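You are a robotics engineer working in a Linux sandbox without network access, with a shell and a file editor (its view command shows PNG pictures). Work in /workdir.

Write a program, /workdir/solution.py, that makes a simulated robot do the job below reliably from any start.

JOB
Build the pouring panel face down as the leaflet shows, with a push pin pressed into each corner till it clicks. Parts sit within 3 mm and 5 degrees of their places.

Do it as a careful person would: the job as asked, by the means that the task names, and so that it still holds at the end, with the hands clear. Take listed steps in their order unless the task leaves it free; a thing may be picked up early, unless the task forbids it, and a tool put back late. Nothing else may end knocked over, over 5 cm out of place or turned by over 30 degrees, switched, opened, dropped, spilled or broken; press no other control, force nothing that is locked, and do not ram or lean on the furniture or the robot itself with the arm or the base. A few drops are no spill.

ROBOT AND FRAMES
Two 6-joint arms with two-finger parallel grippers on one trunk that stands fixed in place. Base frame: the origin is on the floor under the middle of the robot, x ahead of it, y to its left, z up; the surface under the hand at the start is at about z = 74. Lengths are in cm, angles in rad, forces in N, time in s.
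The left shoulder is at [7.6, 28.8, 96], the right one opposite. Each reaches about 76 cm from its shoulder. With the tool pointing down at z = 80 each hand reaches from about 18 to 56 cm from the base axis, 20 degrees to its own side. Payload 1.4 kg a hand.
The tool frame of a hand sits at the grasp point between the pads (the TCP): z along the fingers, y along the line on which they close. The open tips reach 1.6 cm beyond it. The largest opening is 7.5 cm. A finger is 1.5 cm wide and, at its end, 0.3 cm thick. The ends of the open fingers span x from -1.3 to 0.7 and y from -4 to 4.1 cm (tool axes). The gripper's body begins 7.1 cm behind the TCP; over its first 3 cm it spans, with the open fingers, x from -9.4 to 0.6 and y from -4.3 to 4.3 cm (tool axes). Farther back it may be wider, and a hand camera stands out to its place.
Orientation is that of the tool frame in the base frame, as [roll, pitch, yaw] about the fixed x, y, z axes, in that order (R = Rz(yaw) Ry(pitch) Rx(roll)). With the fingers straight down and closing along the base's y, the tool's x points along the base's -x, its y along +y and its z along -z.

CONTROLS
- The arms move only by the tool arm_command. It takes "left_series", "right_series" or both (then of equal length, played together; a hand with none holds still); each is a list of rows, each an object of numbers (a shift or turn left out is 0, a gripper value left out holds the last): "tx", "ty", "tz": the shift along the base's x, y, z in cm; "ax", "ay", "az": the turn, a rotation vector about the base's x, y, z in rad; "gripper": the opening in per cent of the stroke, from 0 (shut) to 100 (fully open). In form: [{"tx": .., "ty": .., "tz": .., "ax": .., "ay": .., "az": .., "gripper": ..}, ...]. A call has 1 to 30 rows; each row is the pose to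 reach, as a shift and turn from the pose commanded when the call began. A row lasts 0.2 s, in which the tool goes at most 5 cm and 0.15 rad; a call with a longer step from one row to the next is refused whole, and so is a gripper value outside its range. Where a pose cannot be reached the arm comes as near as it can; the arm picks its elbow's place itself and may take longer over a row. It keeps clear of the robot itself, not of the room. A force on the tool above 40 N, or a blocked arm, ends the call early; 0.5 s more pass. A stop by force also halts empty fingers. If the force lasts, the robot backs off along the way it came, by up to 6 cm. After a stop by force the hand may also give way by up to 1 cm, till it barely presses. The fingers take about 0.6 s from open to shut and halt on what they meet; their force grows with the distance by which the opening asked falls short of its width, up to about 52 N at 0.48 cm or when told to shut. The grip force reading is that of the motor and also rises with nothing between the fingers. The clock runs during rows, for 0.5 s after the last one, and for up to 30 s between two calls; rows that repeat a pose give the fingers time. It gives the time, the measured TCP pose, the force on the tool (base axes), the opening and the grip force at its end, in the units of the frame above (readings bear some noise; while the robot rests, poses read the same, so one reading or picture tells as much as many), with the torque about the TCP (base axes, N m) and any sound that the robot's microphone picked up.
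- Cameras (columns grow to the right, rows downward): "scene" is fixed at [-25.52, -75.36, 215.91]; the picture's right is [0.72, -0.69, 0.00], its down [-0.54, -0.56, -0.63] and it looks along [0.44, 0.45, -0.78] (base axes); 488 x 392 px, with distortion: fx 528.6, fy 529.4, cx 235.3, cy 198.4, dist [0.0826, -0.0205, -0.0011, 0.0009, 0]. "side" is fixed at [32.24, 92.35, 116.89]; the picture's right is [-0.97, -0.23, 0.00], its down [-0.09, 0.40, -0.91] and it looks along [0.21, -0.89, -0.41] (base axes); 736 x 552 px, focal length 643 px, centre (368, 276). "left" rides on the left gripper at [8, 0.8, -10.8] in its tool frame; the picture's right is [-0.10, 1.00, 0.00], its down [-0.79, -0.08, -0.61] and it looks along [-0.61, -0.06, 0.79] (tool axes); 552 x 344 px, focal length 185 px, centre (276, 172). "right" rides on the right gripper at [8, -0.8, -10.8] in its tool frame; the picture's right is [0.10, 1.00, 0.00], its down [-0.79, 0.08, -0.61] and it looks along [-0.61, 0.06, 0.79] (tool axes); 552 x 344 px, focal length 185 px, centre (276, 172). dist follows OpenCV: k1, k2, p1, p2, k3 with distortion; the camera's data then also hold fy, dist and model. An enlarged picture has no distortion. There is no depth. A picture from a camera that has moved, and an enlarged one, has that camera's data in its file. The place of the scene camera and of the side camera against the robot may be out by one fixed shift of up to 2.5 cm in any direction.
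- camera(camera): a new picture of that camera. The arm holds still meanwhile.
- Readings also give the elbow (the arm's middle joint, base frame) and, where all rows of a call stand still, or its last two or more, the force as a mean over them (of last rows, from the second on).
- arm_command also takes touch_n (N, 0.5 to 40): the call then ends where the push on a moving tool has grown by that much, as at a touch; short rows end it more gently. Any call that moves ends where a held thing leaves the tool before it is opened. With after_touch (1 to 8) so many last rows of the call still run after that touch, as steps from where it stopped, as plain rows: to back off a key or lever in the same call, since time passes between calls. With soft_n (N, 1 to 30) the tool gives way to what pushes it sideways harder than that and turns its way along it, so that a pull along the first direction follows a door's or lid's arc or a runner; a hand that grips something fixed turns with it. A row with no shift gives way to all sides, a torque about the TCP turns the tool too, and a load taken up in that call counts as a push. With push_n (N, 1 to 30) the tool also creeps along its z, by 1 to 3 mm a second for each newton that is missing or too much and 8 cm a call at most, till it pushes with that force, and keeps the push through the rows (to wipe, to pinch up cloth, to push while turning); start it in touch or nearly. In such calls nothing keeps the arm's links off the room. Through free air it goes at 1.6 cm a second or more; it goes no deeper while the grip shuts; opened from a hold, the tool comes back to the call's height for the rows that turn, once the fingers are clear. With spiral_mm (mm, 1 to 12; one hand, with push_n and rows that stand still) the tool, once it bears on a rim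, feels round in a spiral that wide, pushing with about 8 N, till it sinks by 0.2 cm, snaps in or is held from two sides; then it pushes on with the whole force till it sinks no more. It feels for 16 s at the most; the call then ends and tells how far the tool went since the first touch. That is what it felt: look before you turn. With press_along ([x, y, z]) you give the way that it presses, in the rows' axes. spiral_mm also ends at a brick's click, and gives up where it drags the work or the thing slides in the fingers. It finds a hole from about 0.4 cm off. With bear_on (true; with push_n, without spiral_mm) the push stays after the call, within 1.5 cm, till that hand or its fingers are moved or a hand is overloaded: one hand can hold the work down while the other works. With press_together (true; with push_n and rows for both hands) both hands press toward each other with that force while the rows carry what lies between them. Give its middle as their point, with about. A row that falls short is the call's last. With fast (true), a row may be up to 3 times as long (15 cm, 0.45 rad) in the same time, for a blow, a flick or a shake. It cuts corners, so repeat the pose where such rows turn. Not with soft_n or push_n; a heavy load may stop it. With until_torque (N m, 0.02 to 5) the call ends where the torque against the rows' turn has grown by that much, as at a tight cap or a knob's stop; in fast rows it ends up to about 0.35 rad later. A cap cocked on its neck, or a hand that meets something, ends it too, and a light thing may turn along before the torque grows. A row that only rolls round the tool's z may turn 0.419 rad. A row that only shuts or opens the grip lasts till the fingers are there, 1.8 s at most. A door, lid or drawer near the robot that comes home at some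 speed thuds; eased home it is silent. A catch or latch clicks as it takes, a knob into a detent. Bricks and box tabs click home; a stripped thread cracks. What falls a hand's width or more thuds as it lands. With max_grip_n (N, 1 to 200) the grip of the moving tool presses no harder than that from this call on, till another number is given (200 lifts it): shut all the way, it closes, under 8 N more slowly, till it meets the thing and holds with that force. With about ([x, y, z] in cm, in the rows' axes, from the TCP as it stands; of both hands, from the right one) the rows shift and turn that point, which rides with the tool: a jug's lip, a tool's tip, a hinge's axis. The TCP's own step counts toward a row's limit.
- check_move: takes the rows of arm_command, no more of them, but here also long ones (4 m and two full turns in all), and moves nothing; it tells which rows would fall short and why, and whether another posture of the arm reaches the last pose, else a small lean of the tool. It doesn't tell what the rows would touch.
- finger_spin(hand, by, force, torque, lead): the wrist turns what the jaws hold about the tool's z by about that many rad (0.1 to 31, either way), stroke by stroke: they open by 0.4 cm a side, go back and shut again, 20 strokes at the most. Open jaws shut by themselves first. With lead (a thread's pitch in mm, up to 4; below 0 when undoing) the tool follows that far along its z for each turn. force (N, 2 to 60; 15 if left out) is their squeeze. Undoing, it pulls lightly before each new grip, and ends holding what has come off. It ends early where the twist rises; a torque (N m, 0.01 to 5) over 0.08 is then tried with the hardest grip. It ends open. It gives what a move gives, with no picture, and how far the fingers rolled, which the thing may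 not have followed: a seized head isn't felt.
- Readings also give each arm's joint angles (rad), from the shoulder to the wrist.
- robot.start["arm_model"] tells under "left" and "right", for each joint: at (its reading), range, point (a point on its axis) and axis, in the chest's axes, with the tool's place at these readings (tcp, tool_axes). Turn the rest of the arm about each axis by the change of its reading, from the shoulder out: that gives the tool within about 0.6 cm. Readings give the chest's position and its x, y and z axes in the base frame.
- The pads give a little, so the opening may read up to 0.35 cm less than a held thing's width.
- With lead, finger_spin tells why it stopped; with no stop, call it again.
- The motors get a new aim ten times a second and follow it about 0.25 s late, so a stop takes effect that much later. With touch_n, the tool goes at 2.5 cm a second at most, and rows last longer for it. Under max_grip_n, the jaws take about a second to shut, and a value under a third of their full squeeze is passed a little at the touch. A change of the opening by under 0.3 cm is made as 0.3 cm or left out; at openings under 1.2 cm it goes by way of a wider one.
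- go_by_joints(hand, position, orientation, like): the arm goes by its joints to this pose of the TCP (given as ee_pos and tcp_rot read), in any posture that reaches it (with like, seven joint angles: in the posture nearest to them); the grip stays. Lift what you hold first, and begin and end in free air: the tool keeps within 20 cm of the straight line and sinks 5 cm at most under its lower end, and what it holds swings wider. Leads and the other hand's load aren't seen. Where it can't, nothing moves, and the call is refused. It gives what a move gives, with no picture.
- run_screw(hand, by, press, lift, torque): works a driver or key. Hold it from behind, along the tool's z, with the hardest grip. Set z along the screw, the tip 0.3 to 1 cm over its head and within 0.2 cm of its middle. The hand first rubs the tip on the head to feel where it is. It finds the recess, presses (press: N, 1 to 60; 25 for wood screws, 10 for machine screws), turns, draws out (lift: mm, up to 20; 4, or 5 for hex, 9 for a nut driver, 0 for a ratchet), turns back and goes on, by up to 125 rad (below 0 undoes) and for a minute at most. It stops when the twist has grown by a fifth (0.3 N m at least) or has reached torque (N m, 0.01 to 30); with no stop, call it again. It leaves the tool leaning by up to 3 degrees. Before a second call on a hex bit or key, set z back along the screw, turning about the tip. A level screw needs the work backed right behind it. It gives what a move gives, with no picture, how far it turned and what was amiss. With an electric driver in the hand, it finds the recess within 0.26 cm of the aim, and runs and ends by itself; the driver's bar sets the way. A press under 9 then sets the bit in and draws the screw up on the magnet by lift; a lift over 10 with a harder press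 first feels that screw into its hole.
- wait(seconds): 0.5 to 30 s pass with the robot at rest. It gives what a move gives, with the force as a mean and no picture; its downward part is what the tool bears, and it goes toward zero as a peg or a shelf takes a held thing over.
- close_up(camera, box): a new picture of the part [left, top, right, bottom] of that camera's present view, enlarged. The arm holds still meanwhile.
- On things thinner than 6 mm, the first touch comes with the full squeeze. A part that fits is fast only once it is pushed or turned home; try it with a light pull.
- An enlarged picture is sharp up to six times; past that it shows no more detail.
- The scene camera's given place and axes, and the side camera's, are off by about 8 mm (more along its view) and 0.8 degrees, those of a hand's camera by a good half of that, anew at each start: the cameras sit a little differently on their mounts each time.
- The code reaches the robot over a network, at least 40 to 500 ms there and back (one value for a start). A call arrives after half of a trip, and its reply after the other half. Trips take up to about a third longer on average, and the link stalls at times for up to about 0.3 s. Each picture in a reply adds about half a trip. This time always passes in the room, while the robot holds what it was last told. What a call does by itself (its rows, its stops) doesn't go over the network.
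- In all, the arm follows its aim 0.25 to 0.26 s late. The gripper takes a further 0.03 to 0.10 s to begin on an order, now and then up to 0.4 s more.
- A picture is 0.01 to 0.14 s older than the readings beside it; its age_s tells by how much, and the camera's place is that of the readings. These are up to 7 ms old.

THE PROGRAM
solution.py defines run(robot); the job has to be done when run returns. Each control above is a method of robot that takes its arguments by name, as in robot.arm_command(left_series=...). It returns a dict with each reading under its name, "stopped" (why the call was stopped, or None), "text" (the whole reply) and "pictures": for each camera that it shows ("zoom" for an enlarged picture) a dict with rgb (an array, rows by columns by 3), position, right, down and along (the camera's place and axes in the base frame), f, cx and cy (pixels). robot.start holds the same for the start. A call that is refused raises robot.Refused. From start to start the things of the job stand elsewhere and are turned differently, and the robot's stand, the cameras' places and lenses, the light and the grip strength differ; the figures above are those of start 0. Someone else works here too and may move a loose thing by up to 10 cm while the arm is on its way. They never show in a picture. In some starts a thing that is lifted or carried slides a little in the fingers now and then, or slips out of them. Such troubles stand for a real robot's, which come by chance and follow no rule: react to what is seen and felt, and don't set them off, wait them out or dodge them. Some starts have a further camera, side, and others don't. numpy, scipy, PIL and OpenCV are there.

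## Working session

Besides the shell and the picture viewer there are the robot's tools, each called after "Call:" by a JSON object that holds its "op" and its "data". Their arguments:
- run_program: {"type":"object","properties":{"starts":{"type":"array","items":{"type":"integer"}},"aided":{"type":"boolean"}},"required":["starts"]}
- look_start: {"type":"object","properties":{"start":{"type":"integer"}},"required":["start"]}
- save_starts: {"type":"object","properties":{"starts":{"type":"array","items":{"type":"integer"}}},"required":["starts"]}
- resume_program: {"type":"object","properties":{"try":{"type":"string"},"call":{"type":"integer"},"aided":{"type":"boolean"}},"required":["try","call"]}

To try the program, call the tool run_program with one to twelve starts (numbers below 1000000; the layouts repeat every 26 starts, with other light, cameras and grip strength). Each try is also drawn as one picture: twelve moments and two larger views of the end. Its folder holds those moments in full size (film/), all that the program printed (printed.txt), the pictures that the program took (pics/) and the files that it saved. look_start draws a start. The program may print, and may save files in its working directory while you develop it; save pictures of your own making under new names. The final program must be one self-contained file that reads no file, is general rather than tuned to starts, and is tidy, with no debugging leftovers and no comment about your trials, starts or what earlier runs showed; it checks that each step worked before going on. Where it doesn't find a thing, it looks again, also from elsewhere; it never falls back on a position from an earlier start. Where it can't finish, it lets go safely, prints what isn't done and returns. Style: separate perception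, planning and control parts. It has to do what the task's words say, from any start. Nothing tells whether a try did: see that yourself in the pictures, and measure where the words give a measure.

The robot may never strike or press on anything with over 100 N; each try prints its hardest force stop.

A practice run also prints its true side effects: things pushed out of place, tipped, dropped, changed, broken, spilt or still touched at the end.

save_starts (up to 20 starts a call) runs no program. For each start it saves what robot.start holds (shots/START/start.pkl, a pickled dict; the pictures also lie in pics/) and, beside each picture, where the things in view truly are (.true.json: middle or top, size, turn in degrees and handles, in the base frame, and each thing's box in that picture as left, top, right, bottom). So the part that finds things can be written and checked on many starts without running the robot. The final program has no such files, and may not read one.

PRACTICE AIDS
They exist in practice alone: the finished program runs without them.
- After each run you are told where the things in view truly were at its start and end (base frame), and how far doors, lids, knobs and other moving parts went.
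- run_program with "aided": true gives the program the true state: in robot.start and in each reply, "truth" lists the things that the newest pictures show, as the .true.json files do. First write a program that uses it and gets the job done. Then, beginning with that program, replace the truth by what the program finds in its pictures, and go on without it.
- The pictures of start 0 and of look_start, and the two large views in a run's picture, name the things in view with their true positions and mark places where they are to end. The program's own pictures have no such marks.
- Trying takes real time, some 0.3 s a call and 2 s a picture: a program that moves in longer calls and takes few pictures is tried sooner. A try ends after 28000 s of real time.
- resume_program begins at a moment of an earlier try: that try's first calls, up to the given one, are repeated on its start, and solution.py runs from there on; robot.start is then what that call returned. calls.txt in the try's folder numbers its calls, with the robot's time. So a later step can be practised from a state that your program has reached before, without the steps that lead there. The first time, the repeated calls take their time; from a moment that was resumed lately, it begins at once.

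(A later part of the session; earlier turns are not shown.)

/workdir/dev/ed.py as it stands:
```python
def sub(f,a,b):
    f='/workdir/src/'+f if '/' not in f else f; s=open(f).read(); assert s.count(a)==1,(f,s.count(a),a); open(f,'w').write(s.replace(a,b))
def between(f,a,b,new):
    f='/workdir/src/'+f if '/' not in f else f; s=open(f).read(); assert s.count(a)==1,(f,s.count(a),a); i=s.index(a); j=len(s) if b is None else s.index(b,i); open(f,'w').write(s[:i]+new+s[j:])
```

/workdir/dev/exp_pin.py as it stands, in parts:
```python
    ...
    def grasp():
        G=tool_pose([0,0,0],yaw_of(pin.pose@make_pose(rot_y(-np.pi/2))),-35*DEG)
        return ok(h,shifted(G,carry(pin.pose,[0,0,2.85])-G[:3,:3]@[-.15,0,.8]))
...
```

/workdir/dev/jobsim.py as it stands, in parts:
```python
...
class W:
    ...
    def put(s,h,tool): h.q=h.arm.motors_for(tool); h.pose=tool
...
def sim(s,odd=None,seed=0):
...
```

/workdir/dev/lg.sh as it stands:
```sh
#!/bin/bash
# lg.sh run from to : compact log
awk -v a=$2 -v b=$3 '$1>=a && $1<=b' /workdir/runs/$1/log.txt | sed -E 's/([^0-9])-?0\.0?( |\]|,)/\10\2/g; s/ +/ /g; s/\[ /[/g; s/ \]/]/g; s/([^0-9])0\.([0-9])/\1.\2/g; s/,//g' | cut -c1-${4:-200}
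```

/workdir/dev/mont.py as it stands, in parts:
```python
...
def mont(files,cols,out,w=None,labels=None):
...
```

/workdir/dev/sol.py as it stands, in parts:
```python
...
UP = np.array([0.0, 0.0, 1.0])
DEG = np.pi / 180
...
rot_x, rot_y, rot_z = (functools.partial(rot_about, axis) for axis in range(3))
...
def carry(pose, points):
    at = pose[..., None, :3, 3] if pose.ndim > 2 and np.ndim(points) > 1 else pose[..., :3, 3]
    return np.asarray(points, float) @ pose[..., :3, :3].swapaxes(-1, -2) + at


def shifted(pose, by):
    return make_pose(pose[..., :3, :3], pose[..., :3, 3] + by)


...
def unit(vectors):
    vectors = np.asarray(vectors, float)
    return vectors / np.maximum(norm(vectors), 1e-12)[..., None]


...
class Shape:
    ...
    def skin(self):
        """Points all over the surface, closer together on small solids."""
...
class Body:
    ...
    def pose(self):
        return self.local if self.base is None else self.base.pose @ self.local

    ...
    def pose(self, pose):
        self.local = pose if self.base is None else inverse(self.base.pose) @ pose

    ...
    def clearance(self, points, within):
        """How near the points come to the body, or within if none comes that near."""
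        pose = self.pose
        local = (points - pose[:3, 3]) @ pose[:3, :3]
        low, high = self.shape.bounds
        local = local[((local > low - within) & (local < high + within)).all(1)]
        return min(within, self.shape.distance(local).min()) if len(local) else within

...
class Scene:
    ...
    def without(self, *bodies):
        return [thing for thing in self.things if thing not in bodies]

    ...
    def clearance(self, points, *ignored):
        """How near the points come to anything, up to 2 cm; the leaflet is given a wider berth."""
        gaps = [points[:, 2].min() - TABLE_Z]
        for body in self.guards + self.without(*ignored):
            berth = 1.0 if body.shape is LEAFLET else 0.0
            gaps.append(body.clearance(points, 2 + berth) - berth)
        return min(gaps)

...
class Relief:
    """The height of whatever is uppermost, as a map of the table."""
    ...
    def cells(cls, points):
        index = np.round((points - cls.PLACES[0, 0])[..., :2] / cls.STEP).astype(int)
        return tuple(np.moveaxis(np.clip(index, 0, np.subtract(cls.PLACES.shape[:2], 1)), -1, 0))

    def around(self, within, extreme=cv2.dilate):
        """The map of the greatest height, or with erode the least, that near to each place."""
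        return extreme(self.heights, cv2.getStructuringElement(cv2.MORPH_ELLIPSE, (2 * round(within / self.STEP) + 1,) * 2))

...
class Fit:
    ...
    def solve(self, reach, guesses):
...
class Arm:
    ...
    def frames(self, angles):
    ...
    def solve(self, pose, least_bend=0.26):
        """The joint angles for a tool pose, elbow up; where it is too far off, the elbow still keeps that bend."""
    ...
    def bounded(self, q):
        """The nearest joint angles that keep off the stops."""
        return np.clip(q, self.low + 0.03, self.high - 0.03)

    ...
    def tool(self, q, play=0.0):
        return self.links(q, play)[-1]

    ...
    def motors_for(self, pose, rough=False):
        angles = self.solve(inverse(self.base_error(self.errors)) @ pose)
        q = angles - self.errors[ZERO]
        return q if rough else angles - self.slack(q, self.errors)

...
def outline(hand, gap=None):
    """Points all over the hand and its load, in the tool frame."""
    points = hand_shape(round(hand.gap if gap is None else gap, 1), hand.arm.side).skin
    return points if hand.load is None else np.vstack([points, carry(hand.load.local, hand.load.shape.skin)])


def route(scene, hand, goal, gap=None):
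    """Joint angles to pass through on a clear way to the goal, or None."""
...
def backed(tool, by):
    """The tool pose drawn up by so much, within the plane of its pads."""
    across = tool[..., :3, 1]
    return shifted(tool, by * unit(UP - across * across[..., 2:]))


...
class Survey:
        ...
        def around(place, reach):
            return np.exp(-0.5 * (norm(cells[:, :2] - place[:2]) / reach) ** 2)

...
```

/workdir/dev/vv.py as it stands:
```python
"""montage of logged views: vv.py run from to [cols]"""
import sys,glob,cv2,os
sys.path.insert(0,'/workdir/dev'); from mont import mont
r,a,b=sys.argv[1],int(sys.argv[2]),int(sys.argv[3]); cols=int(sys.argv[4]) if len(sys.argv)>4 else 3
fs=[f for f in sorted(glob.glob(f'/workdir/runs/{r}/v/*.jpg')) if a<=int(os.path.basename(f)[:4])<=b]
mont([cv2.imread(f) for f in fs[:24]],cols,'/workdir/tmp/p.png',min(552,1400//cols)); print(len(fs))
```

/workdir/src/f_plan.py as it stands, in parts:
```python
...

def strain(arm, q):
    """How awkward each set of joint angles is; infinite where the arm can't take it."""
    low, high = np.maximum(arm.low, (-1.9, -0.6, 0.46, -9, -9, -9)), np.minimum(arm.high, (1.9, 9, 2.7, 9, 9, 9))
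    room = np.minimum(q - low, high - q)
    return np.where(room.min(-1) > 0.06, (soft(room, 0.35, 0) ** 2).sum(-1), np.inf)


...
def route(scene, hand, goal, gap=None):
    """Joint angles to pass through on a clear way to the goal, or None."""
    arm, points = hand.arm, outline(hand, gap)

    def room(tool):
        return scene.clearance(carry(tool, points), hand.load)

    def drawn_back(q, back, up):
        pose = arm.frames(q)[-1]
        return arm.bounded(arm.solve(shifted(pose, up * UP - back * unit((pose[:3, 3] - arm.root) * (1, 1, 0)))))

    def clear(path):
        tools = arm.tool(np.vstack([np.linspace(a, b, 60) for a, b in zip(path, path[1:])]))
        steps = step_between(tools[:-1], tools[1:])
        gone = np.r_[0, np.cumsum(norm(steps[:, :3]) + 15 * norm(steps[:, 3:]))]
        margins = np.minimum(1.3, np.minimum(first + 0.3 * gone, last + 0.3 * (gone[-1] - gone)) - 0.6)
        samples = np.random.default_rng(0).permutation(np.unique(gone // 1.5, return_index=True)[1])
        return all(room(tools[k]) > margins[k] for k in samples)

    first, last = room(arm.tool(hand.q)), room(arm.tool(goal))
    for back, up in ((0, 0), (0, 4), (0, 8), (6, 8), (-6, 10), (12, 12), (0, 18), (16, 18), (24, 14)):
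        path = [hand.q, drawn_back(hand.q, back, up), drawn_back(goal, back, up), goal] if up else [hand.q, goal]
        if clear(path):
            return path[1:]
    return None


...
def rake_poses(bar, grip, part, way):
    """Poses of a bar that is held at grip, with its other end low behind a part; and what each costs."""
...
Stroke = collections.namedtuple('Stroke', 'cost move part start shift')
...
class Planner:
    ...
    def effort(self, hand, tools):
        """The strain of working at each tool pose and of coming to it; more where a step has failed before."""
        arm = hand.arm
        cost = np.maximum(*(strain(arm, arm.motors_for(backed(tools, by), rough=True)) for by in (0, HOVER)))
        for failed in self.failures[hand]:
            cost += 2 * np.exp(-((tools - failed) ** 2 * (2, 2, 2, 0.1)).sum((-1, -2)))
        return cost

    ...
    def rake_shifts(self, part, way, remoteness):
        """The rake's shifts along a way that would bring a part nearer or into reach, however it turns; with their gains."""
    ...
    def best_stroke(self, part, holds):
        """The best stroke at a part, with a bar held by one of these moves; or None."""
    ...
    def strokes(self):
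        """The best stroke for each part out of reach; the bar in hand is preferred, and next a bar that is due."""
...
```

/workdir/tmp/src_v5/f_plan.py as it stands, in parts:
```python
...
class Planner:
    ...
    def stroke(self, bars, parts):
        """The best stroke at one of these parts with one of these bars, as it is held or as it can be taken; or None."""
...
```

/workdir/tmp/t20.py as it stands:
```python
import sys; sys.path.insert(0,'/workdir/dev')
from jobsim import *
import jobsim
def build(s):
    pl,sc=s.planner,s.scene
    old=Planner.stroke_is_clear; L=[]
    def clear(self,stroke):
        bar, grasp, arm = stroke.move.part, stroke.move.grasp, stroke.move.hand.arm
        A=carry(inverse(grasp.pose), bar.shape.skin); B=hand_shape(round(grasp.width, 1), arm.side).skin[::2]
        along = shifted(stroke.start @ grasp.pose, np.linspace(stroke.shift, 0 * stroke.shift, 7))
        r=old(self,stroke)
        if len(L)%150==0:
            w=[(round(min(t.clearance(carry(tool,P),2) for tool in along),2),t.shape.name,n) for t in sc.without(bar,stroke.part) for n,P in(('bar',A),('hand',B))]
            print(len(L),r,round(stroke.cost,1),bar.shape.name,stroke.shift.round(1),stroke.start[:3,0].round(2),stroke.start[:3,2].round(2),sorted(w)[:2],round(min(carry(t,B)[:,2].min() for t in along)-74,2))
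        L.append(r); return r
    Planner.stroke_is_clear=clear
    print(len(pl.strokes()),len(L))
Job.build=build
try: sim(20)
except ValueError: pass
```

```bash
cd /workdir; cp -r src tmp/src_v7; export OMP_NUM_THREADS=1 OPENBLAS_NUM_THREADS=1; cat dev/ed.py; cat > tmp/e1.py <<'E'
import sys; sys.path.insert(0,'/workdir/dev')
from ed import *
between('f_plan.py','    def best_stroke(self, part, holds):','    def strokes(self):','''    def best_stroke(self, part, holds):
        """The best stroke at a part, with a bar held by one of these moves; or None."""
        options, remoteness = [], self.remoteness(part)
        heights = Relief(self.scene.without(part, *(move.part for move in holds))).around(0.4)

        def price(move, poses):
            points = carry(poses, move.part.shape.skin[::4])
            fouls = (points[..., 2] < heights[Relief.cells(points)] + 0.4).any(1)
            return np.where(fouls, np.inf, self.effort(move.hand, poses @ move.grasp.pose))

        for way in rot_z(np.arange(0, 360, 10) * DEG)[:, 0]:
            shifts = self.rake_shifts(part, way, remoteness)
            for move in holds if shifts else []:
                poses, costs = rake_poses(move.part, move.grasp.pose, part, way)
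                costs += move.cost + 2 * price(move, poses)
                best = [k for k in np.argsort(costs)[:12] if np.isfinite(costs[k])]
                for gain, shift in shifts if best else []:
                    totals = costs[best] - gain + price(move, shifted(poses[best], shift))
                    options += [Stroke(total, move, part, pose, shift) for total, pose in zip(totals, poses[best]) if total < 2]
        return next(filter(self.stroke_is_clear, sorted(options, key=lambda stroke: stroke.cost)[:4000]), None)

''')
E
python3 tmp/e1.py; python3 dev/build.py; python3 tmp/t20.py; (python3 dev/jobsim.py 20 46 17 & python3 dev/jobsim.py 72 19 ; wait)
```

```text
def sub(f,a,b):
    f='/workdir/src/'+f if '/' not in f else f; s=open(f).read(); assert s.count(a)==1,(f,s.count(a),a); open(f,'w').write(s.replace(a,b))
def between(f,a,b,new):
    f='/workdir/src/'+f if '/' not in f else f; s=open(f).read(); assert s.count(a)==1,(f,s.count(a),a); i=s.index(a); j=len(s) if b is None else s.index(b,i); open(f,'w').write(s[:i]+new+s[j:])
0 False -8.1 short bar [ -2.2 -12.2   0. ] [ 0.96 -0.17 -0.21] [ 0.13 -0.37  0.92] [(np.float64(0.26), 'leaflet', 'bar'), (np.float64(0.51), 'rack', 'bar')] 3.58
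1 23
20 rS !no clear way(Fc79,-25>74,-23;-4)y44,-22 lLm1.9 PULL lLm0.3 rSm1.0 lPy49,26 rCy38,27 lSm1.0 lCm0.3 lCm0.3 rCm1.8 lCm1.8 lPm0.1 rPm0.1 rPm1.9 rPy40,-11 rPm1.9 | t15 max2
20 rS !no clear way(Fc79,-25>74,-23;-4)y44,-22 lLm1.9 PULL lLm0.3 rSm1.0 lPy39,27 rCy38,-12 lSm1.0 lCm0.3 lCm0.3 rCm1.8 lCm1.8 lPm0.1 rPm0.1 rPm1.9 rPy49,-13 rPm1.9 | t14 max2
20 rS !no clear way(Fc79,-25>75,-23;-4)y44,-22 lLm1.9 PULL lLm0.3 rSm1.0 lPey51,25 lSm1.0 lCm0.3 lCm0.3 rCm1.8 !there is no way for a corner block !there is no way for a corner block | t33 max3
17 rS(Fc77,-43>67,-46;-14)(Fp81,-30>77,-21;-10)(Fp77,-21>68,-14;-15)y54,-22 lLm1.9 PULL lLm0.1 rSm1.0 rCy40,23 rPey41,-17 rPy35,18 rSm1.1 lCm0.3 lCm0.3 lCm1.8 rCm1.8 rPm0.1 rPm0.1 lPm1.9 rPy43,-17 rPm1.9 | t32 max5
19 rS(Fc75,3>69,7;-14)(Fp78,-11>76,-20;-10)(Fp76,-20>75,-31;-6)(Fp75,-31>65,-36;-12)y47,-2 lLm1.9 PULL lLm0.1 lSm1.0 rPy41,-1 lCy48,37 lCy56,38 rSm1.0 lCm0.3 lCm0.4 lCm1.8 rCm1.8 lPm0.1 rPy48,-3 rPm0.1 rPy38,-1 rPm1.9 rPy38,-1 rPm1.9 | t46 max11
```

```bash
cd /workdir; export OMP_NUM_THREADS=1 OPENBLAS_NUM_THREADS=1; cat > tmp/t20b.py <<'E'
import sys; sys.path.insert(0,'/workdir/dev')
from jobsim import *
import jobsim
old=W.go
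def go(s,h,tool,gap=None):
    q=h.arm.motors_for(backed(tool,HOVER))
    if route(s.scene,h,q,gap) is None:
        sc=s.scene; P=outline(h,gap); print('q0',h.q.round(2),'q',q.round(2)); print(h.arm.tool(q).round(2), h.arm.tool(h.q).round(2))
        for qq in np.linspace(h.q,q,12):
            T=h.arm.tool(qq); pts=carry(T,P); print(T[:3,3].round(1),round(pts[:,2].min()-74,1),sorted([(round(t.clearance(pts,3),2),t.shape.name) for t in sc.without(h.load)+sc.guards])[:2])
        raise SystemExit
    s.put(h,tool)
W.go=go
oldr=W.rake
def rake(s,st): print(st.cost,st.shift,st.start.round(2),st.move.grasp.pose.round(2)); oldr(s,st)
W.rake=rake
sim(20)
E
python3 tmp/t20b.py
```

```text
-8.12690972056389 [  0.  -12.4   0. ] [[  0.98   0.     0.21  71.59]
 [  0.     1.     0.   -19.85]
 [ -0.21   0.     0.98  76.06]
 [  0.     0.     0.     1.  ]] [[-0.71  0.    0.71 -6.94]
 [-0.    1.    0.   -0.  ]
 [-0.71 -0.   -0.71  1.89]
 [ 0.    0.    0.    1.  ]]
q0 [ 0.29  0.35  2.34 -0.33  1.71  0.15] q [0.19 1.11 0.68 0.77 1.67 0.16]
[[ -0.84   0.     0.54  65.19]
 [ -0.     1.    -0.   -19.85]
 [ -0.54  -0.    -0.84  85.85]
 [  0.     0.     0.     1.  ]] [[ -0.7   -0.09   0.7   45.48]
 [ -0.06   1.     0.06 -20.01]
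 [ -0.71  -0.    -0.71  81.39]
 [  0.     0.     0.     1.  ]]
[ 45.5 -20.   81.4] 5.5 [(3, 'corner block'), (3, 'corner block')]
[ 48.3 -19.5  81.8] 5.6 [(3, 'corner block'), (3, 'corner block')]
[ 50.9 -19.1  82.3] 5.8 [(3, 'corner block'), (3, 'corner block')]
[ 53.4 -18.9  82.7] 6.0 [(3, 'corner block'), (3, 'corner block')]
[ 55.7 -18.7  83.2] 6.2 [(np.float64(2.79), 'leaflet'), (3, 'corner block')]
[ 57.8 -18.6  83.6] 6.3 [(np.float64(1.15), 'leaflet'), (3, 'corner block')]
[ 59.6 -18.6  84.1] 6.5 [(np.float64(-0.3), 'leaflet'), (3, 'corner block')]
[ 61.2 -18.7  84.5] 6.6 [(np.float64(-0.16), 'leaflet'), (3, 'corner block')]
[ 62.6 -18.9  84.9] 6.8 [(np.float64(0.13), 'leaflet'), (3, 'corner block')]
[ 63.8 -19.1  85.2] 6.9 [(np.float64(0.5), 'leaflet'), (3, 'corner block')]
[ 64.6 -19.5  85.6] 6.9 [(np.float64(0.96), 'leaflet'), (3, 'corner block')]
[ 65.2 -19.9  85.9] 6.9 [(np.float64(1.48), 'leaflet'), (3, 'corner block')]
```

```bash
cd /workdir; export OMP_NUM_THREADS=1 OPENBLAS_NUM_THREADS=1; cat > tmp/e1.py <<'E'
import sys; sys.path.insert(0,'/workdir/dev')
from ed import *
sub('f_plan.py','''    def drawn_back(q, back, up):
        pose = arm.frames(q)[-1]
        return arm.bounded(arm.solve(shifted(pose, up * UP - back * unit((pose[:3, 3] - arm.root) * (1, 1, 0)))))
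''','''    def drawn_back(q, back, aside, up):
        pose = arm.frames(q)[-1]
        out = unit((pose[:3, 3] - arm.root) * (1, 1, 0))
        return arm.bounded(arm.solve(shifted(pose, up * UP + aside * np.cross(UP, out) - back * out)))
''')
sub('f_plan.py','''    for back, up in ((0, 0), (0, 4), (0, 8), (6, 8), (-6, 10), (12, 12), (0, 18), (16, 18), (24, 14)):
        path = [hand.q, drawn_back(hand.q, back, up), drawn_back(goal, back, up), goal] if up else [hand.q, goal]
''','''    for detour in DETOURS:
        path = [hand.q, drawn_back(hand.q, *detour), drawn_back(goal, *detour), goal] if detour else [hand.q, goal]
''')
sub('f_plan.py','''def strain(arm, q):''','''# By how much an arm may go back, to its left and up as it leaves a place and before it comes to the next.
DETOURS = ((), (0, 0, 4), (0, 0, 8), (6, 0, 8), (-6, 0, 10), (2, 6, 4), (2, -6, 4), (12, 0, 12), (0, 0, 18),
           (16, 0, 18), (24, 0, 14))


def strain(arm, q):''')
E
python3 tmp/e1.py; python3 dev/build.py; (python3 dev/jobsim.py 20 46 98 124 & python3 dev/jobsim.py 72 150 176 202 ; wait)
```

```text
20 rS(Fc79,-25>78,-36;-8)(Fc78,-36>72,-39;-14)y44,-22 lLm1.9 PULL lLm0.3 rSm1.0 lPy49,26 rCy39,27 lSm1.0 lCm0.3 lCm0.3 rCm1.8 lCm1.8 rPm0.1 lPm0.1 rPm1.9 rPy40,-11 rPm1.9 | t21 max3
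20 rS(Fc79,-25>78,-35;-8)(Fc78,-35>74,-39;-13)(Fc74,-39>68,-46;-11)y44,-22 lLm1.9 PULL lLm0.3 rSm1.0 rCy38,27 lPey57,26 lSm1.0 lCm0.3 lCm0.3 rCm1.8 lCm1.8 lPm0.1 rPy52,-12 rPm0.1 rPy49,-13 rPm1.9 rPy40,-11 rPm1.9 | t25 max3
20 rS(Fc79,-25>80,-35;-8)(Fc80,-35>72,-44;-14)(Fc72,-44>63,-50;-11)y44,-22 lLm1.9 PULL lLm0.3 rSm1.0 lPy39,27 rCy43,-13 lSm1.0 lCm0.3 rCm0.3 lCm1.8 rCm1.8 lPm0.1 rPm0.1 rPm1.9 rPy49,-13 rPm1.9 | t19 max3
20 rS(Fc79,-25>76,-36;-8)(Fc76,-36>70,-44;-12)y44,-22 lLm1.9 PULL lLm0.3 rSm1.0 lPy49,26 rCy38,-12 lSm1.0 lCm0.3 lCm0.3 rCm1.8 lCm1.8 rPm0.1 lPm0.1 rPm1.9 rPy40,-11 rPm1.9 | t19 max3
20 rS(Fc79,-25>74,-36;-8)y44,-22 lLm1.9 PULL lLm0.3 rSm1.0 lPey41,-14 rCy38,27 lSm1.0 lCm0.3 lCm0.3 rCm1.8 lCm1.8 rPm0.1 rPm0.2 rPm1.9 rPy49,-13 rPm1.9 | t13 max2
20 rS(Fc79,-25>78,-39;-9)(Fc78,-39>69,-43;-16)y44,-22 lLm1.9 PULL lLm0.3 rSm1.0 lPy49,26 rCy39,27 lSm1.0 lCm0.3 lCm0.3 rCm1.8 lCm1.8 lPm0.1 rPm0.1 rPy49,-13 rPm1.9 rPy48,-11 rPm1.9 | t17 max2
20 rS(Fc79,-25>79,-37;-8)(Fc79,-37>70,-41;-14)y44,-22 lLm1.9 PULL lLm0.3 rSm1.0 lPy39,27 rCy43,-13 lSm1.0 lCm0.3 rCm0.3 lCm1.8 rCm1.8 lPm0.1 rPy48,-11 rPm0.1 rPy49,-13 rPm1.9 rPy40,-11 rPm1.9 | t19 max2
20 rS(Fc79,-25>79,-36;-8)(Fc79,-36>71,-41;-14)y44,-22 lLm1.9 PULL lLm0.3 rSm1.0 lPy39,27 rCy38,-12 lSm1.0 lCm0.3 lCm0.3 rCm1.8 lCm1.8 lPm0.1 rPm0.1 rPm1.9 rPy48,-11 rPm1.9 | t13 max2
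```

```bash
cd /workdir; dev/lg.sh 042_start73 90 960 170 | grep -v "entry\|plunged\|down \|load\|confirm\|edges" | cut -c1-150 | head -90; cat runs/042_start73/printed.txt | head -30
```

```text
 91 grip 2.35 of 2.4 miss [.07 .07 -.14] z [0 .42 -.91] y [-1. -.02 -.01]
 93 mount long bar left cost .2 from [53. 46. 79.] to [56. 8. 75.] relay False q [.27 1.17 .85 .99 1.13 -1.24]
 95 DROP long bar at [-2.6 13.4 6.9]
 104 look 0 left [37. 15. 100.] 2 2 4 4 1
 104 pick long bar left cost .2 from [27. -8. 75.] to [38. -21. 75.] relay True q [.82 1.06 1.46 -.22 1.09 1.16]
 118 grip 0 of 2.0 miss [-.06 .03 -.09] z [0 -.09 -1.] y [1. 0 -0]
 119 TROUBLE the fingers have not got the long bar
 120 pick long bar right cost .2 from [27. -8. 75.] to [45. 6. 76.] relay True q [.75 .78 2.09 -.59 1.84 1.69]
 140 grip 0 of 2.0 miss [0 -.14 0] z [-.01 .09 -1.] y [-1. -.02 0]
 141 TROUBLE the fingers have not got the long bar
 142 pick long bar left cost .4 from [43. 29. 75.] to [56. 8. 75.] relay False q [.27 1.17 .85 1. 1.13 -1.24]
 156 grip 2.35 of 2.4 miss [.11 -.12 -.02] z [.43 -.01 -.9] y [.03 1. 0]
 158 mount long bar left cost .2 from [41. 29. 80.] to [56. 8. 75.] relay False q [.27 1.17 .85 1. 1.12 -1.25]
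 244 seen [[.01 -.07 -.09] [0 -.07 -.13]]
 249 inspect .91 all .88 off [[-.01 -.02 0] [-.01 -.02 0]] tilt [0 -0]
 249 pick long bar right cost 1.0 from [27. -8. 75.] to [45. 6. 76.] relay True q [.51 .84 2.04 -.61 1.3 1.54]
 252 TROUBLE a long bar is not where it was
 261 look 0 right [32. -14. 100.] 2 2 4 4 1
 261 pick long bar left cost 1.9 from [46. 2. 76.] to [38. 8. 75.] relay False q [.56 .65 1.84 .61 1.47 -.98]
 277 grip 2.35 of 2.4 miss [-.11 -.05 -.01] z [-.04 -.08 -1.] y [.83 -.55 .01]
 279 mount long bar left cost 1.9 from [46. 2. 80.] to [38. 8. 75.] relay False q [.56 .65 1.84 .61 1.47 -.97]
 280 DROP long bar at [-5. -1. 6.6]
 290 look 0 left [37. 15. 99.] 1 2 4 4 1
 293 look 1 left [41. 6. 103.] 1 2 4 4 1
 298 look 2 left [42. 9. 97.] 2 2 5 4 1
 298 pick long bar left cost 2.0 from [42. 5. 75.] to [38. 8. 75.] relay False q [.45 .56 1.98 .48 1.31 -1.08]
 311 grip 2.35 of 2.4 miss [-.03 .04 -.01] z [.23 -.17 -.96] y [.52 .86 -.03]
 313 mount long bar left cost 1.9 from [41. 6. 80.] to [38. 8. 75.] relay False q [.43 .56 1.98 .5 1.28 -1.09]
 349 seen [[.01 -.08 -.17] [-.06 -.08 -.1]]
 354 inspect .86 all .86 off [[.02 .03 0] [-.07 .03 0]] tilt [0 0.]
 354 pick short bar right cost 1.0 from [47. -15. 75.] to [47. -4. 75.] relay False q [.56 1.03 1.12 .95 1.65 .55]
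 369 grip 2.35 of 2.4 miss [.01 .05 -.05] z [.08 -.04 -1.] y [.43 .9 0]
 371 mount short bar right cost 1.0 from [47. -16. 80.] to [47. -4. 75.] relay False q [.56 1.03 1.12 .95 1.65 .55]
 374 DROP short bar at [5.8 -8. 5.7]
 384 look 0 right [34. -3. 96.] 2 1 5 4 1
 388 look 1 right [36. 1. 94.] 2 1 5 4 1
 392 look 2 right [48. -13. 96.] 2 1 5 4 1
 398 look 3 right [37. 13. 94.] 2 1 5 4 1
 401 look 4 right [58. -23. 92.] 2 1 5 4 1
 409 look 5 left [50. 43. 97.] 2 1 5 4 1
 413 look 6 left [50. 21. 97.] 2 1 5 4 1
 417 look 7 left [41. 10. 101.] 2 1 5 4 1
 424 look 8 left [43. 48. 101.] 2 1 5 4 1
 428 look 9 right [54. -29. 95.] 2 1 5 4 1
 434 look 10 right [51. -35. 93.] 2 1 5 4 1
 440 look 11 right [48. -8. 99.] 2 1 5 4 1
 446 look 12 right [33. 7. 98.] 2 1 5 4 1
 451 look 13 left [42. 56. 103.] 2 1 5 4 1
 456 look 14 left [48. 24. 101.] 2 1 5 4 1
 459 look 15 left [57. 28. 94.] 2 1 5 4 1
 465 look 16 left [49. 14. 96.] 2 1 5 4 1
 469 look 17 right [54. -55. 92.] 2 1 5 4 1
 474 look 18 right [49. -13. 98.] 2 1 5 4 1
 481 look 19 left [50. 54. 88.] 2 1 5 4 1
 486 look 20 left [45. 53. 99.] 2 1 5 4 1
 489 look 21 right [53. -26. 103.] 2 1 5 4 1
 493 look 22 right [43. -48. 100.] 2 1 5 4 1
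 498 look 23 right [48. -16. 102.] 2 1 5 4 1
 498 pick far corner block left cost 3.4 from [63. 23. 75.] to [50. 28. 74.]
 517 grip 5.47 of 5.6 miss [-.08 .07 -.08] z [.53 .22 -.82] y [-.39 .92 0]
 519 lay corner block left cost 3.0 from [62. 24. 79.] to [50. 28. 74.] relay True q [-.08 .91 1.38 .94 .95 -1.71]
 529 pick far push pin right cost 4.6 from [68. -20. 75.] to [52. -12. 75.]
 548 grip 4.22 of 4.3 miss [.07 .07 -.02] z [.7 -.06 -.71] y [.08 1. -.01]
 550 lay push pin right cost 2.8 from [68. -19. 79.] to [52. -12. 75.] relay True q [.41 .72 2. -.32 1.78 .19]
 561 pick far push pin right cost 4.8 from [69. -28. 75.] to [49. -17. 75.]
 581 grip 4.22 of 4.3 miss [-.01 -.03 -.12] z [.7 .07 -.71] y [-.09 1. .01]
 583 lay push pin right cost 3.0 from [68. -28. 80.] to [49. -17. 75.] relay True q [.3 .64 2.19 -.44 1.56 -.05]
 593 pick short bar left cost 1.1 from [31. -7. 75.] to [47. -4. 75.] relay False q [.74 1.09 1. .86 1.72 .75]
 610 grip 2.35 of 2.4 miss [-.06 -.09 -.08] z [0 -.26 -.97] y [1. -.01 0]
 612 mount short bar left cost 1.0 from [31. -7. 80.] to [47. -4. 75.] relay False q [.74 1.09 .99 .86 1.72 .75]
 644 seen [[.33 0 -.32] [-.35 -.02 4.59]]
 672 TROUBLE the panel is not where it was
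 678 mount short bar left cost 1.5 from [40. 16. 101.] to [41. 13. 75.] relay False q [.35 1.15 1.07 1.34 1.32 .48]
 703 seen [[-.02 .15 1.45] [-.03 -.04 1.22]]
 708 seen [[.04 .18 .21] [.04 .24 -.07]]
 713 inspect .91 all .82 off [[0 -.04 0] [0 .06 0]] tilt [0 -0]
 717 look 0 left [36. 21. 96.] 2 2 6 4 1
 717 pull left from [38.76 23.72] to [45.06 7.61]
 719 panel .61 at [38.73 23.93 75.35] 11.1
 731 grip 2.35 of 2.4 miss [.23 .14 .06] z [.02 -.07 -1.] y [.98 .19 .01]
 784 panel .89 at [45.12 7.48 75.] .6
 784 pick short bar left cost 1.0 from [40. 52. 75.] to [45. 19. 75.] relay False q [.28 .72 1.72 .62 1.57 .32]
 805 grip 2.35 of 2.4 miss [-.13 -.11 -.12] z [-.02 .09 -1.] y [-.96 -.27 0]
 807 mount short bar left cost 1.0 from [39. 51. 79.] to [45. 19. 75.] relay False q [.29 .72 1.72 .63 1.58 .34]
 808 DROP short bar at [-6. 10.6 6.4]
 817 look 0 left [42. 4. 99.] 2 2 7 4 1
 817 pick short bar left cost 1.1 from [39. 18. 76.] to [45. 19. 75.] relay False q [.29 .67 1.8 .59 1.57 .33]
 832 grip 2.35 of 2.4 miss [.15 .03 -.03] z [.01 -.08 -1.] y [1. .01 .01]
 834 mount short bar left cost 1.0 from [39. 18. 80.] to [45. 19. 75.] relay False q [.29 .67 1.8 .59 1.58 .35]
 957 TROUBLE the short bar does not go on its dowel
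LEFT {'short bar': 1, 'corner block': 4, 'push pin': 4} real 2118 troubles ['119:the fingers have not got the lon', '141:the fingers have not got the lon', '252:a long bar is not where it was', '672:the panel is not where it was', '957:the short bar does not go on its', '1115:the short bar does not go on its', '1256:the short bar does not go on its', '1390:the short bar does not go on its', '1593:the short bar does not go on its', '1729:the short bar does not go on its', '1861:the short bar does not go on its', '1874:a corner block is not where it w', '1990:the short bar does not go on its', '2139:the short bar does not go on its', '2283:the short bar does not go on its', '2311:the left arm was stopped: stoppe']
```

View /workdir/runs/042_start73/film.png

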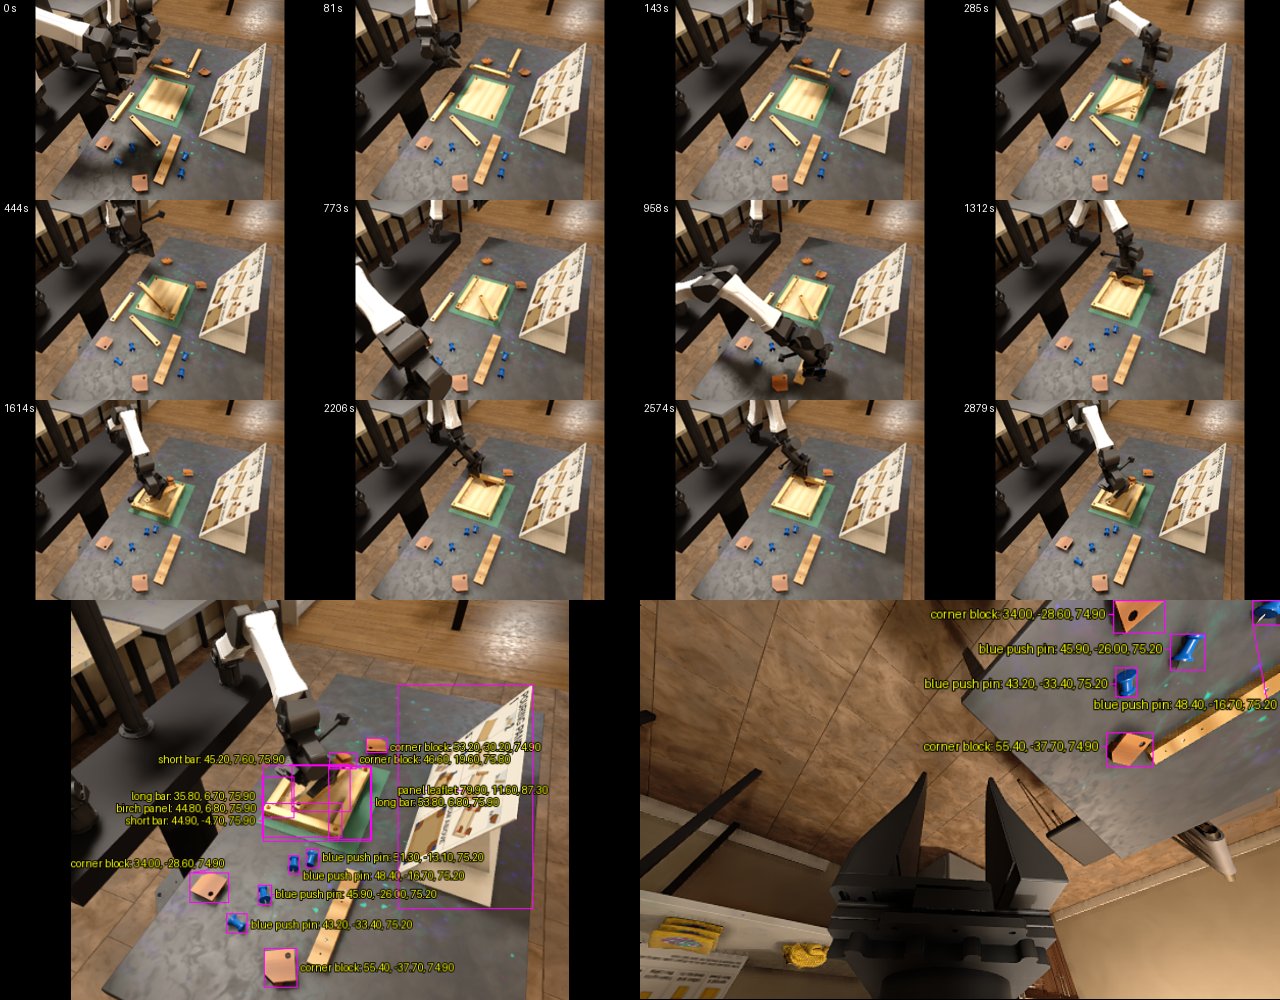

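```bash
cd /workdir; ls runs/042_start73/v | awk '$1>"0370" && $1<"0402"' | tr '\n' ' '; dev/lg.sh 042_start73 374 402 200; python3 dev/vv.py 042_start73 374 402 5
```

```text
0371_112.jpg 0377_d.jpg 0381_113.jpg 0381_114.jpg 0382_115.jpg 0382_116.jpg 0383_117.jpg 0383_118.jpg 0384_119.jpg 0384_120.jpg 0387_121.jpg 0387_122.jpg 0388_123.jpg 0388_124.jpg 0391_125.jpg 0391_126.jpg 0392_127.jpg 0392_128.jpg 0396_129.jpg 0396_130.jpg 0397_131.jpg 0398_132.jpg 0398_133.jpg  374 DROP short bar at [5.8 -8. 5.7]
 384 edges [(.47 [75.0 15.0] 70) (.46 [77.0 18.0] 70) (.45 [77.0 21.0] 70) (.45 [53.0 -1.0] -42)]
 384 look 0 right [34. -3. 96.] 2 1 5 4 1
 388 edges [(.7 [84.0 -8.0] -2) (.65 [79.0 -8.0] -2) (.63 [75.0 -8.0] -2) (.6 [82.0 10.0] 14)]
 388 look 1 right [36. 1. 94.] 2 1 5 4 1
 392 edges [(.51 [81.0 13.0] 26) (.5 [76.0 24.0] 78) (.5 [85.0 7.0] -90) (.49 [75.0 -7.0] 14)]
 392 look 2 right [48. -13. 96.] 2 1 5 4 1
 397 edges [(.59 [29.0 3.0] -90) (.59 [29.0 -1.0] -90) (.55 [31.0 -8.0] -90) (.37 [35.0 -4.0] -90)]
 398 look 3 right [37. 13. 94.] 2 1 5 4 1
 401 edges [(.54 [83.0 11.0] -90) (.5 [78.0 13.0] 54) (.47 [74.0 18.0] 78) (.46 [79.0 -10.0] 2)]
 401 look 4 right [58. -23. 92.] 2 1 5 4 1
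22
```

View /workdir/tmp/p.png

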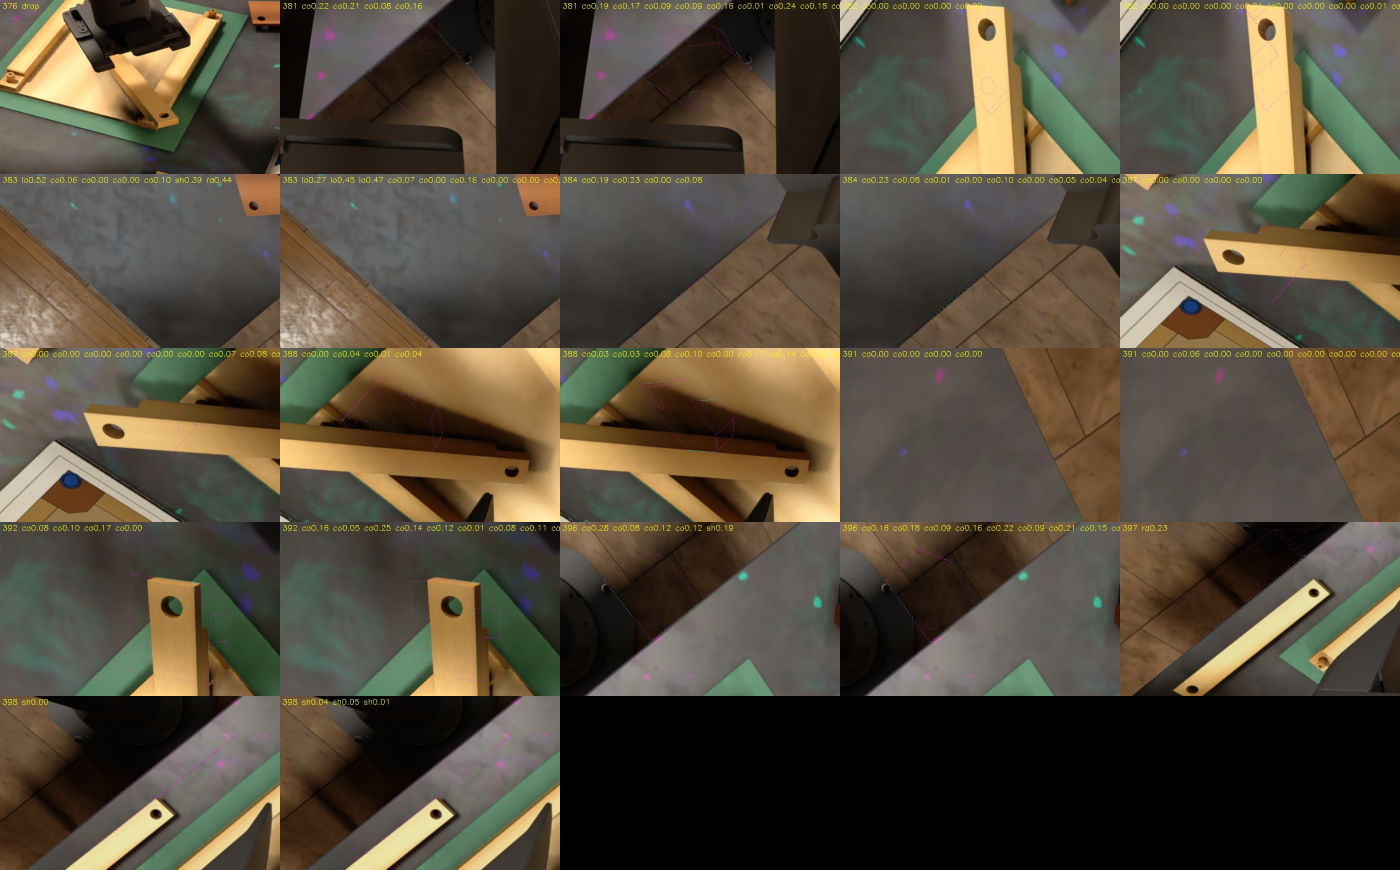

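```bash
cd /workdir; for s in 59 68 63 53; do echo == $s; grep -n "DROP\|TROUBLE" runs/042_start$s/log.txt | cut -d: -f2- | cut -c1-90 | tail -n +1 | head -24 | tr '\n' ';' | sed 's/  */ /g'; echo; done; python3 - <<'E'
import sys,glob,cv2
sys.path.insert(0,'/workdir/dev'); from mont import mont
ims=[]
for s in (59,68,63,53):
    fs=sorted(glob.glob(f'/workdir/runs/042_start{s}/v/*_d.jpg'))[-3:]
    ims+=[cv2.imread(f) for f in fs]+[0*cv2.imread(fs[0])]*(3-len(fs))
mont(ims,3,'/workdir/tmp/p.png',440)
E
```

```text
== 59
 115 TROUBLE the left arm was stopped: stopped in row 6 (left hand): the held thing left t; 334 DROP short bar at [ 7.8 -10.8 8.2]; 471 DROP corner block at [0.9 5.2 7.3]; 582 DROP corner block at [ 6.2 -11. 7.2]; 636 TROUBLE there is no way for a corner block; 661 TROUBLE there is no way for a corner block; 757 TROUBLE there is no way for a corner block; 860 TROUBLE there is no way for a corner block; 958 TROUBLE there is no way for a corner block;1056 TROUBLE there is no way for a corner block;1148 TROUBLE there is no way for a corner block;1237 TROUBLE there is no way for a corner block;
== 68
 156 DROP long bar at [ 8.6 -8.9 7.7]; 300 TROUBLE there is no way for a long bar; 438 TROUBLE there is no way for a long bar; 510 DROP short bar at [ 5.1 -14.9 7.6]; 630 DROP short bar at [-0.3 -2.9 6.3]; 746 DROP corner block at [ 9.4 -12.4 7.4]; 818 DROP corner block at [ 7.6 -12.4 7.7]; 945 TROUBLE a corner block is not where it was;1099 TROUBLE the corner block does not go on its dowel;1270 TROUBLE the corner block does not go on its dowel;1305 TROUBLE the panel is not where it was;1384 TROUBLE there is no way for a corner block;1484 TROUBLE there is no way for a corner block;1566 TROUBLE there is no way for a corner block;1656 TROUBLE there is no way for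 a corner block;1746 TROUBLE there is no way for a corner block;1868 TROUBLE there is no way for a corner block;1946 TROUBLE there is no way for a corner block;1964 TROUBLE there is no way for a corner block;
== 63
 150 DROP long bar at [ 0.1 -6.6 8.2]; 301 DROP short bar at [-3.3 8.3 7.5]; 395 DROP short bar at [ -1.8 -12.3 6.5]; 554 DROP corner block at [0.2 2.4 8.1]; 620 DROP corner block at [9.9 0.3 9.5]; 883 TROUBLE there is no way for a corner block; 976 TROUBLE there is no way for a corner block;1084 TROUBLE there is no way for a corner block;1190 TROUBLE there is no way for a corner block;1299 TROUBLE there is no way for a corner block;1405 TROUBLE there is no way for a corner block;1499 TROUBLE there is no way for a corner block;1607 TROUBLE there is no way for a corner block;
== 53
 106 DROP long bar at [-2.9 0.7 6.6]; 165 TROUBLE a long bar is not where it was; 240 DROP short bar at [-4. -9.7 6.6]; 372 DROP short bar at [ 4.7 -15. 6.6]; 595 DROP corner block at [ 7.8 -10.6 8.3]; 732 TROUBLE a corner block is not where it was; 738 TROUBLE there is no way for a corner block; 743 TROUBLE there is no way for a corner block; 748 TROUBLE there is no way for a corner block; 753 TROUBLE there is no way for a corner block; 758 TROUBLE there is no way for a corner block; 763 TROUBLE there is no way for a corner block; 768 TROUBLE there is no way for a corner block;
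```

View /workdir/tmp/p.png

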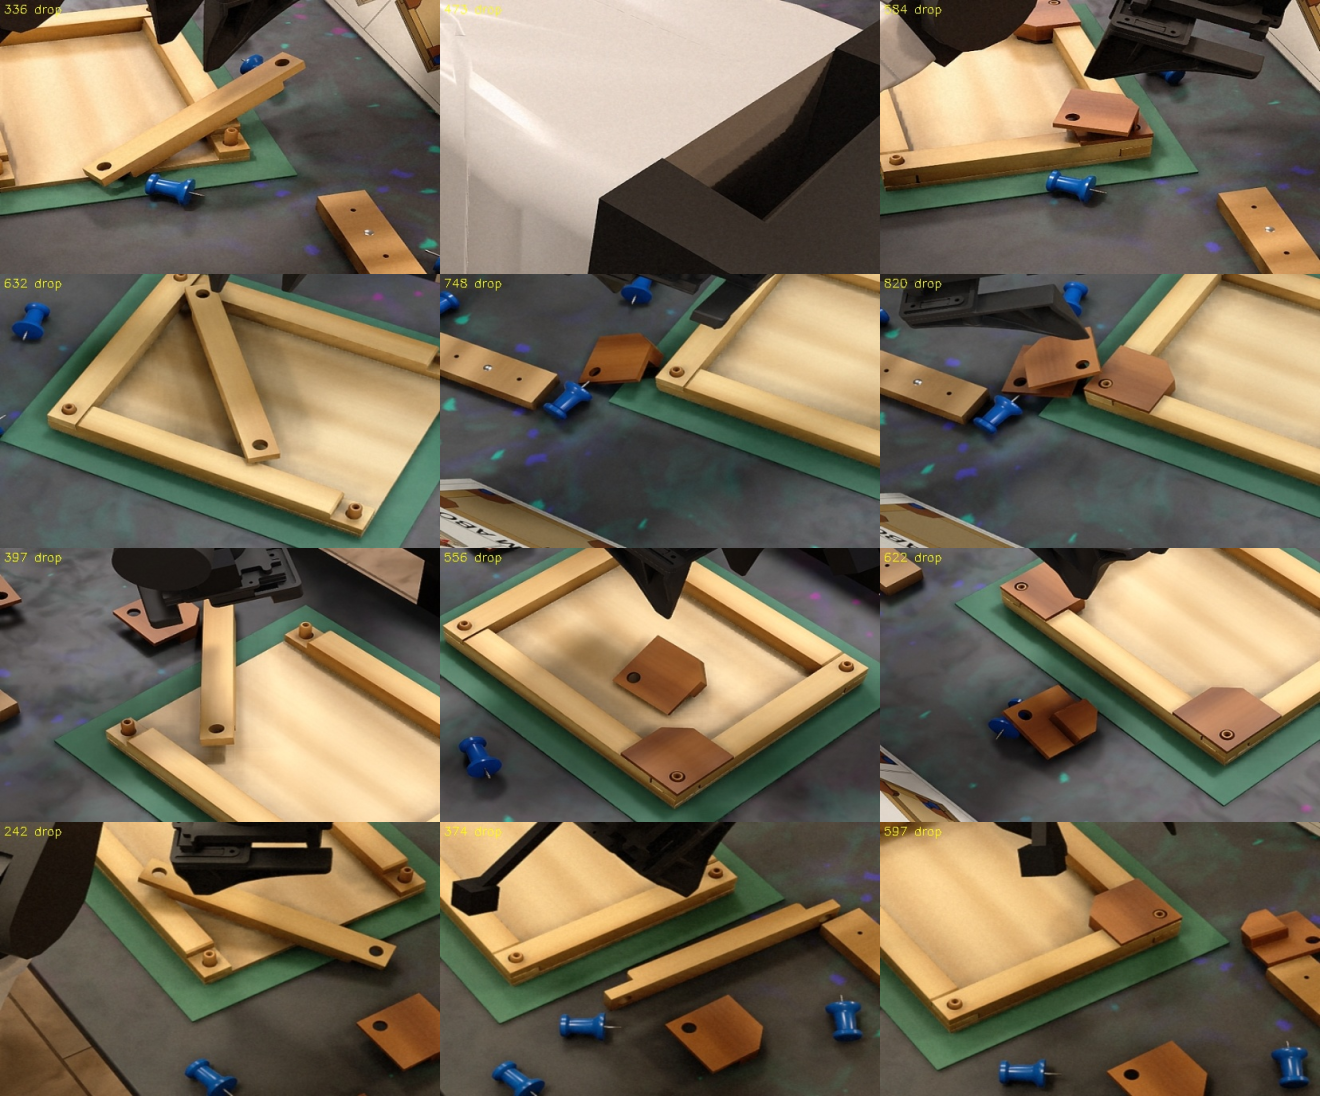

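```bash
cd /workdir; export OMP_NUM_THREADS=1 OPENBLAS_NUM_THREADS=1; dev/lg.sh 042_start53 690 745 160 | grep -v "entry\|plunged\|down "; python3 dev/vv.py 042_start53 700 738 5; ls runs/042_start53/st | sort -n | tail -8 | tr '\n' ' '
```

```text
 691 load .86/.87 all .83 gap 5.49 slip [-.02 -.01 .04 0 0 0] panel [.05 -.03 -.2]
 691 seen [[-.09 .02 .16]]
 696 inspect .91 all .77 off [[-.02 .03 0]] tilt [0 0.]
 696 pick corner block right cost 4.6 from [62. -15. 75.] to [47. 3. 75.] relay True q [.82 1.07 1.02 .87 2.22 1.37]
 698 confirm .82 moved [.11 -.15 -.25 -.01 0 0]
 700 confirm .81 moved [-.02 -.03 -.04 0 0 0]
 715 grip 5.49 of 5.6 miss [.15 .08 .24] z [.57 -.33 -.75] y [.16 .94 -.3]
 717 load .42/.42/.48 all .42 gap 5.49 slip [.02 -.02 .03 .01 0 0] 
 717 lay corner block right cost 4.3 from [62. -15. 79.] to [47. 3. 75.] relay True q [.82 1.06 1.03 .86 2.22 1.37]
 719 load .42/.46 all .42 gap 5.49 slip [.01 0 -.01 -.01 0 0] 
 727 pick corner block left cost 1.8 from [47. 3. 76.] to [38. 12. 75.] relay False q [.57 .64 1.78 .62 1.43 -.92]
 730 confirm .54 moved [-.21 -.01 .1 .01 0 .01]
 732 confirm .49 moved [-.12 -.07 -.06 .01 0 0]
 732 TROUBLE a corner block is not where it was
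 738 look 0 left [37. 2. 100.] 2 2 4 4 1
 738 TROUBLE there is no way for a corner block
 743 look 0 left [37. 2. 100.] 2 2 4 4 1
 743 TROUBLE there is no way for a corner block
11
727.pkl 732.pkl 738.pkl 743.pkl 748.pkl 753.pkl 758.pkl 763.pkl 
```

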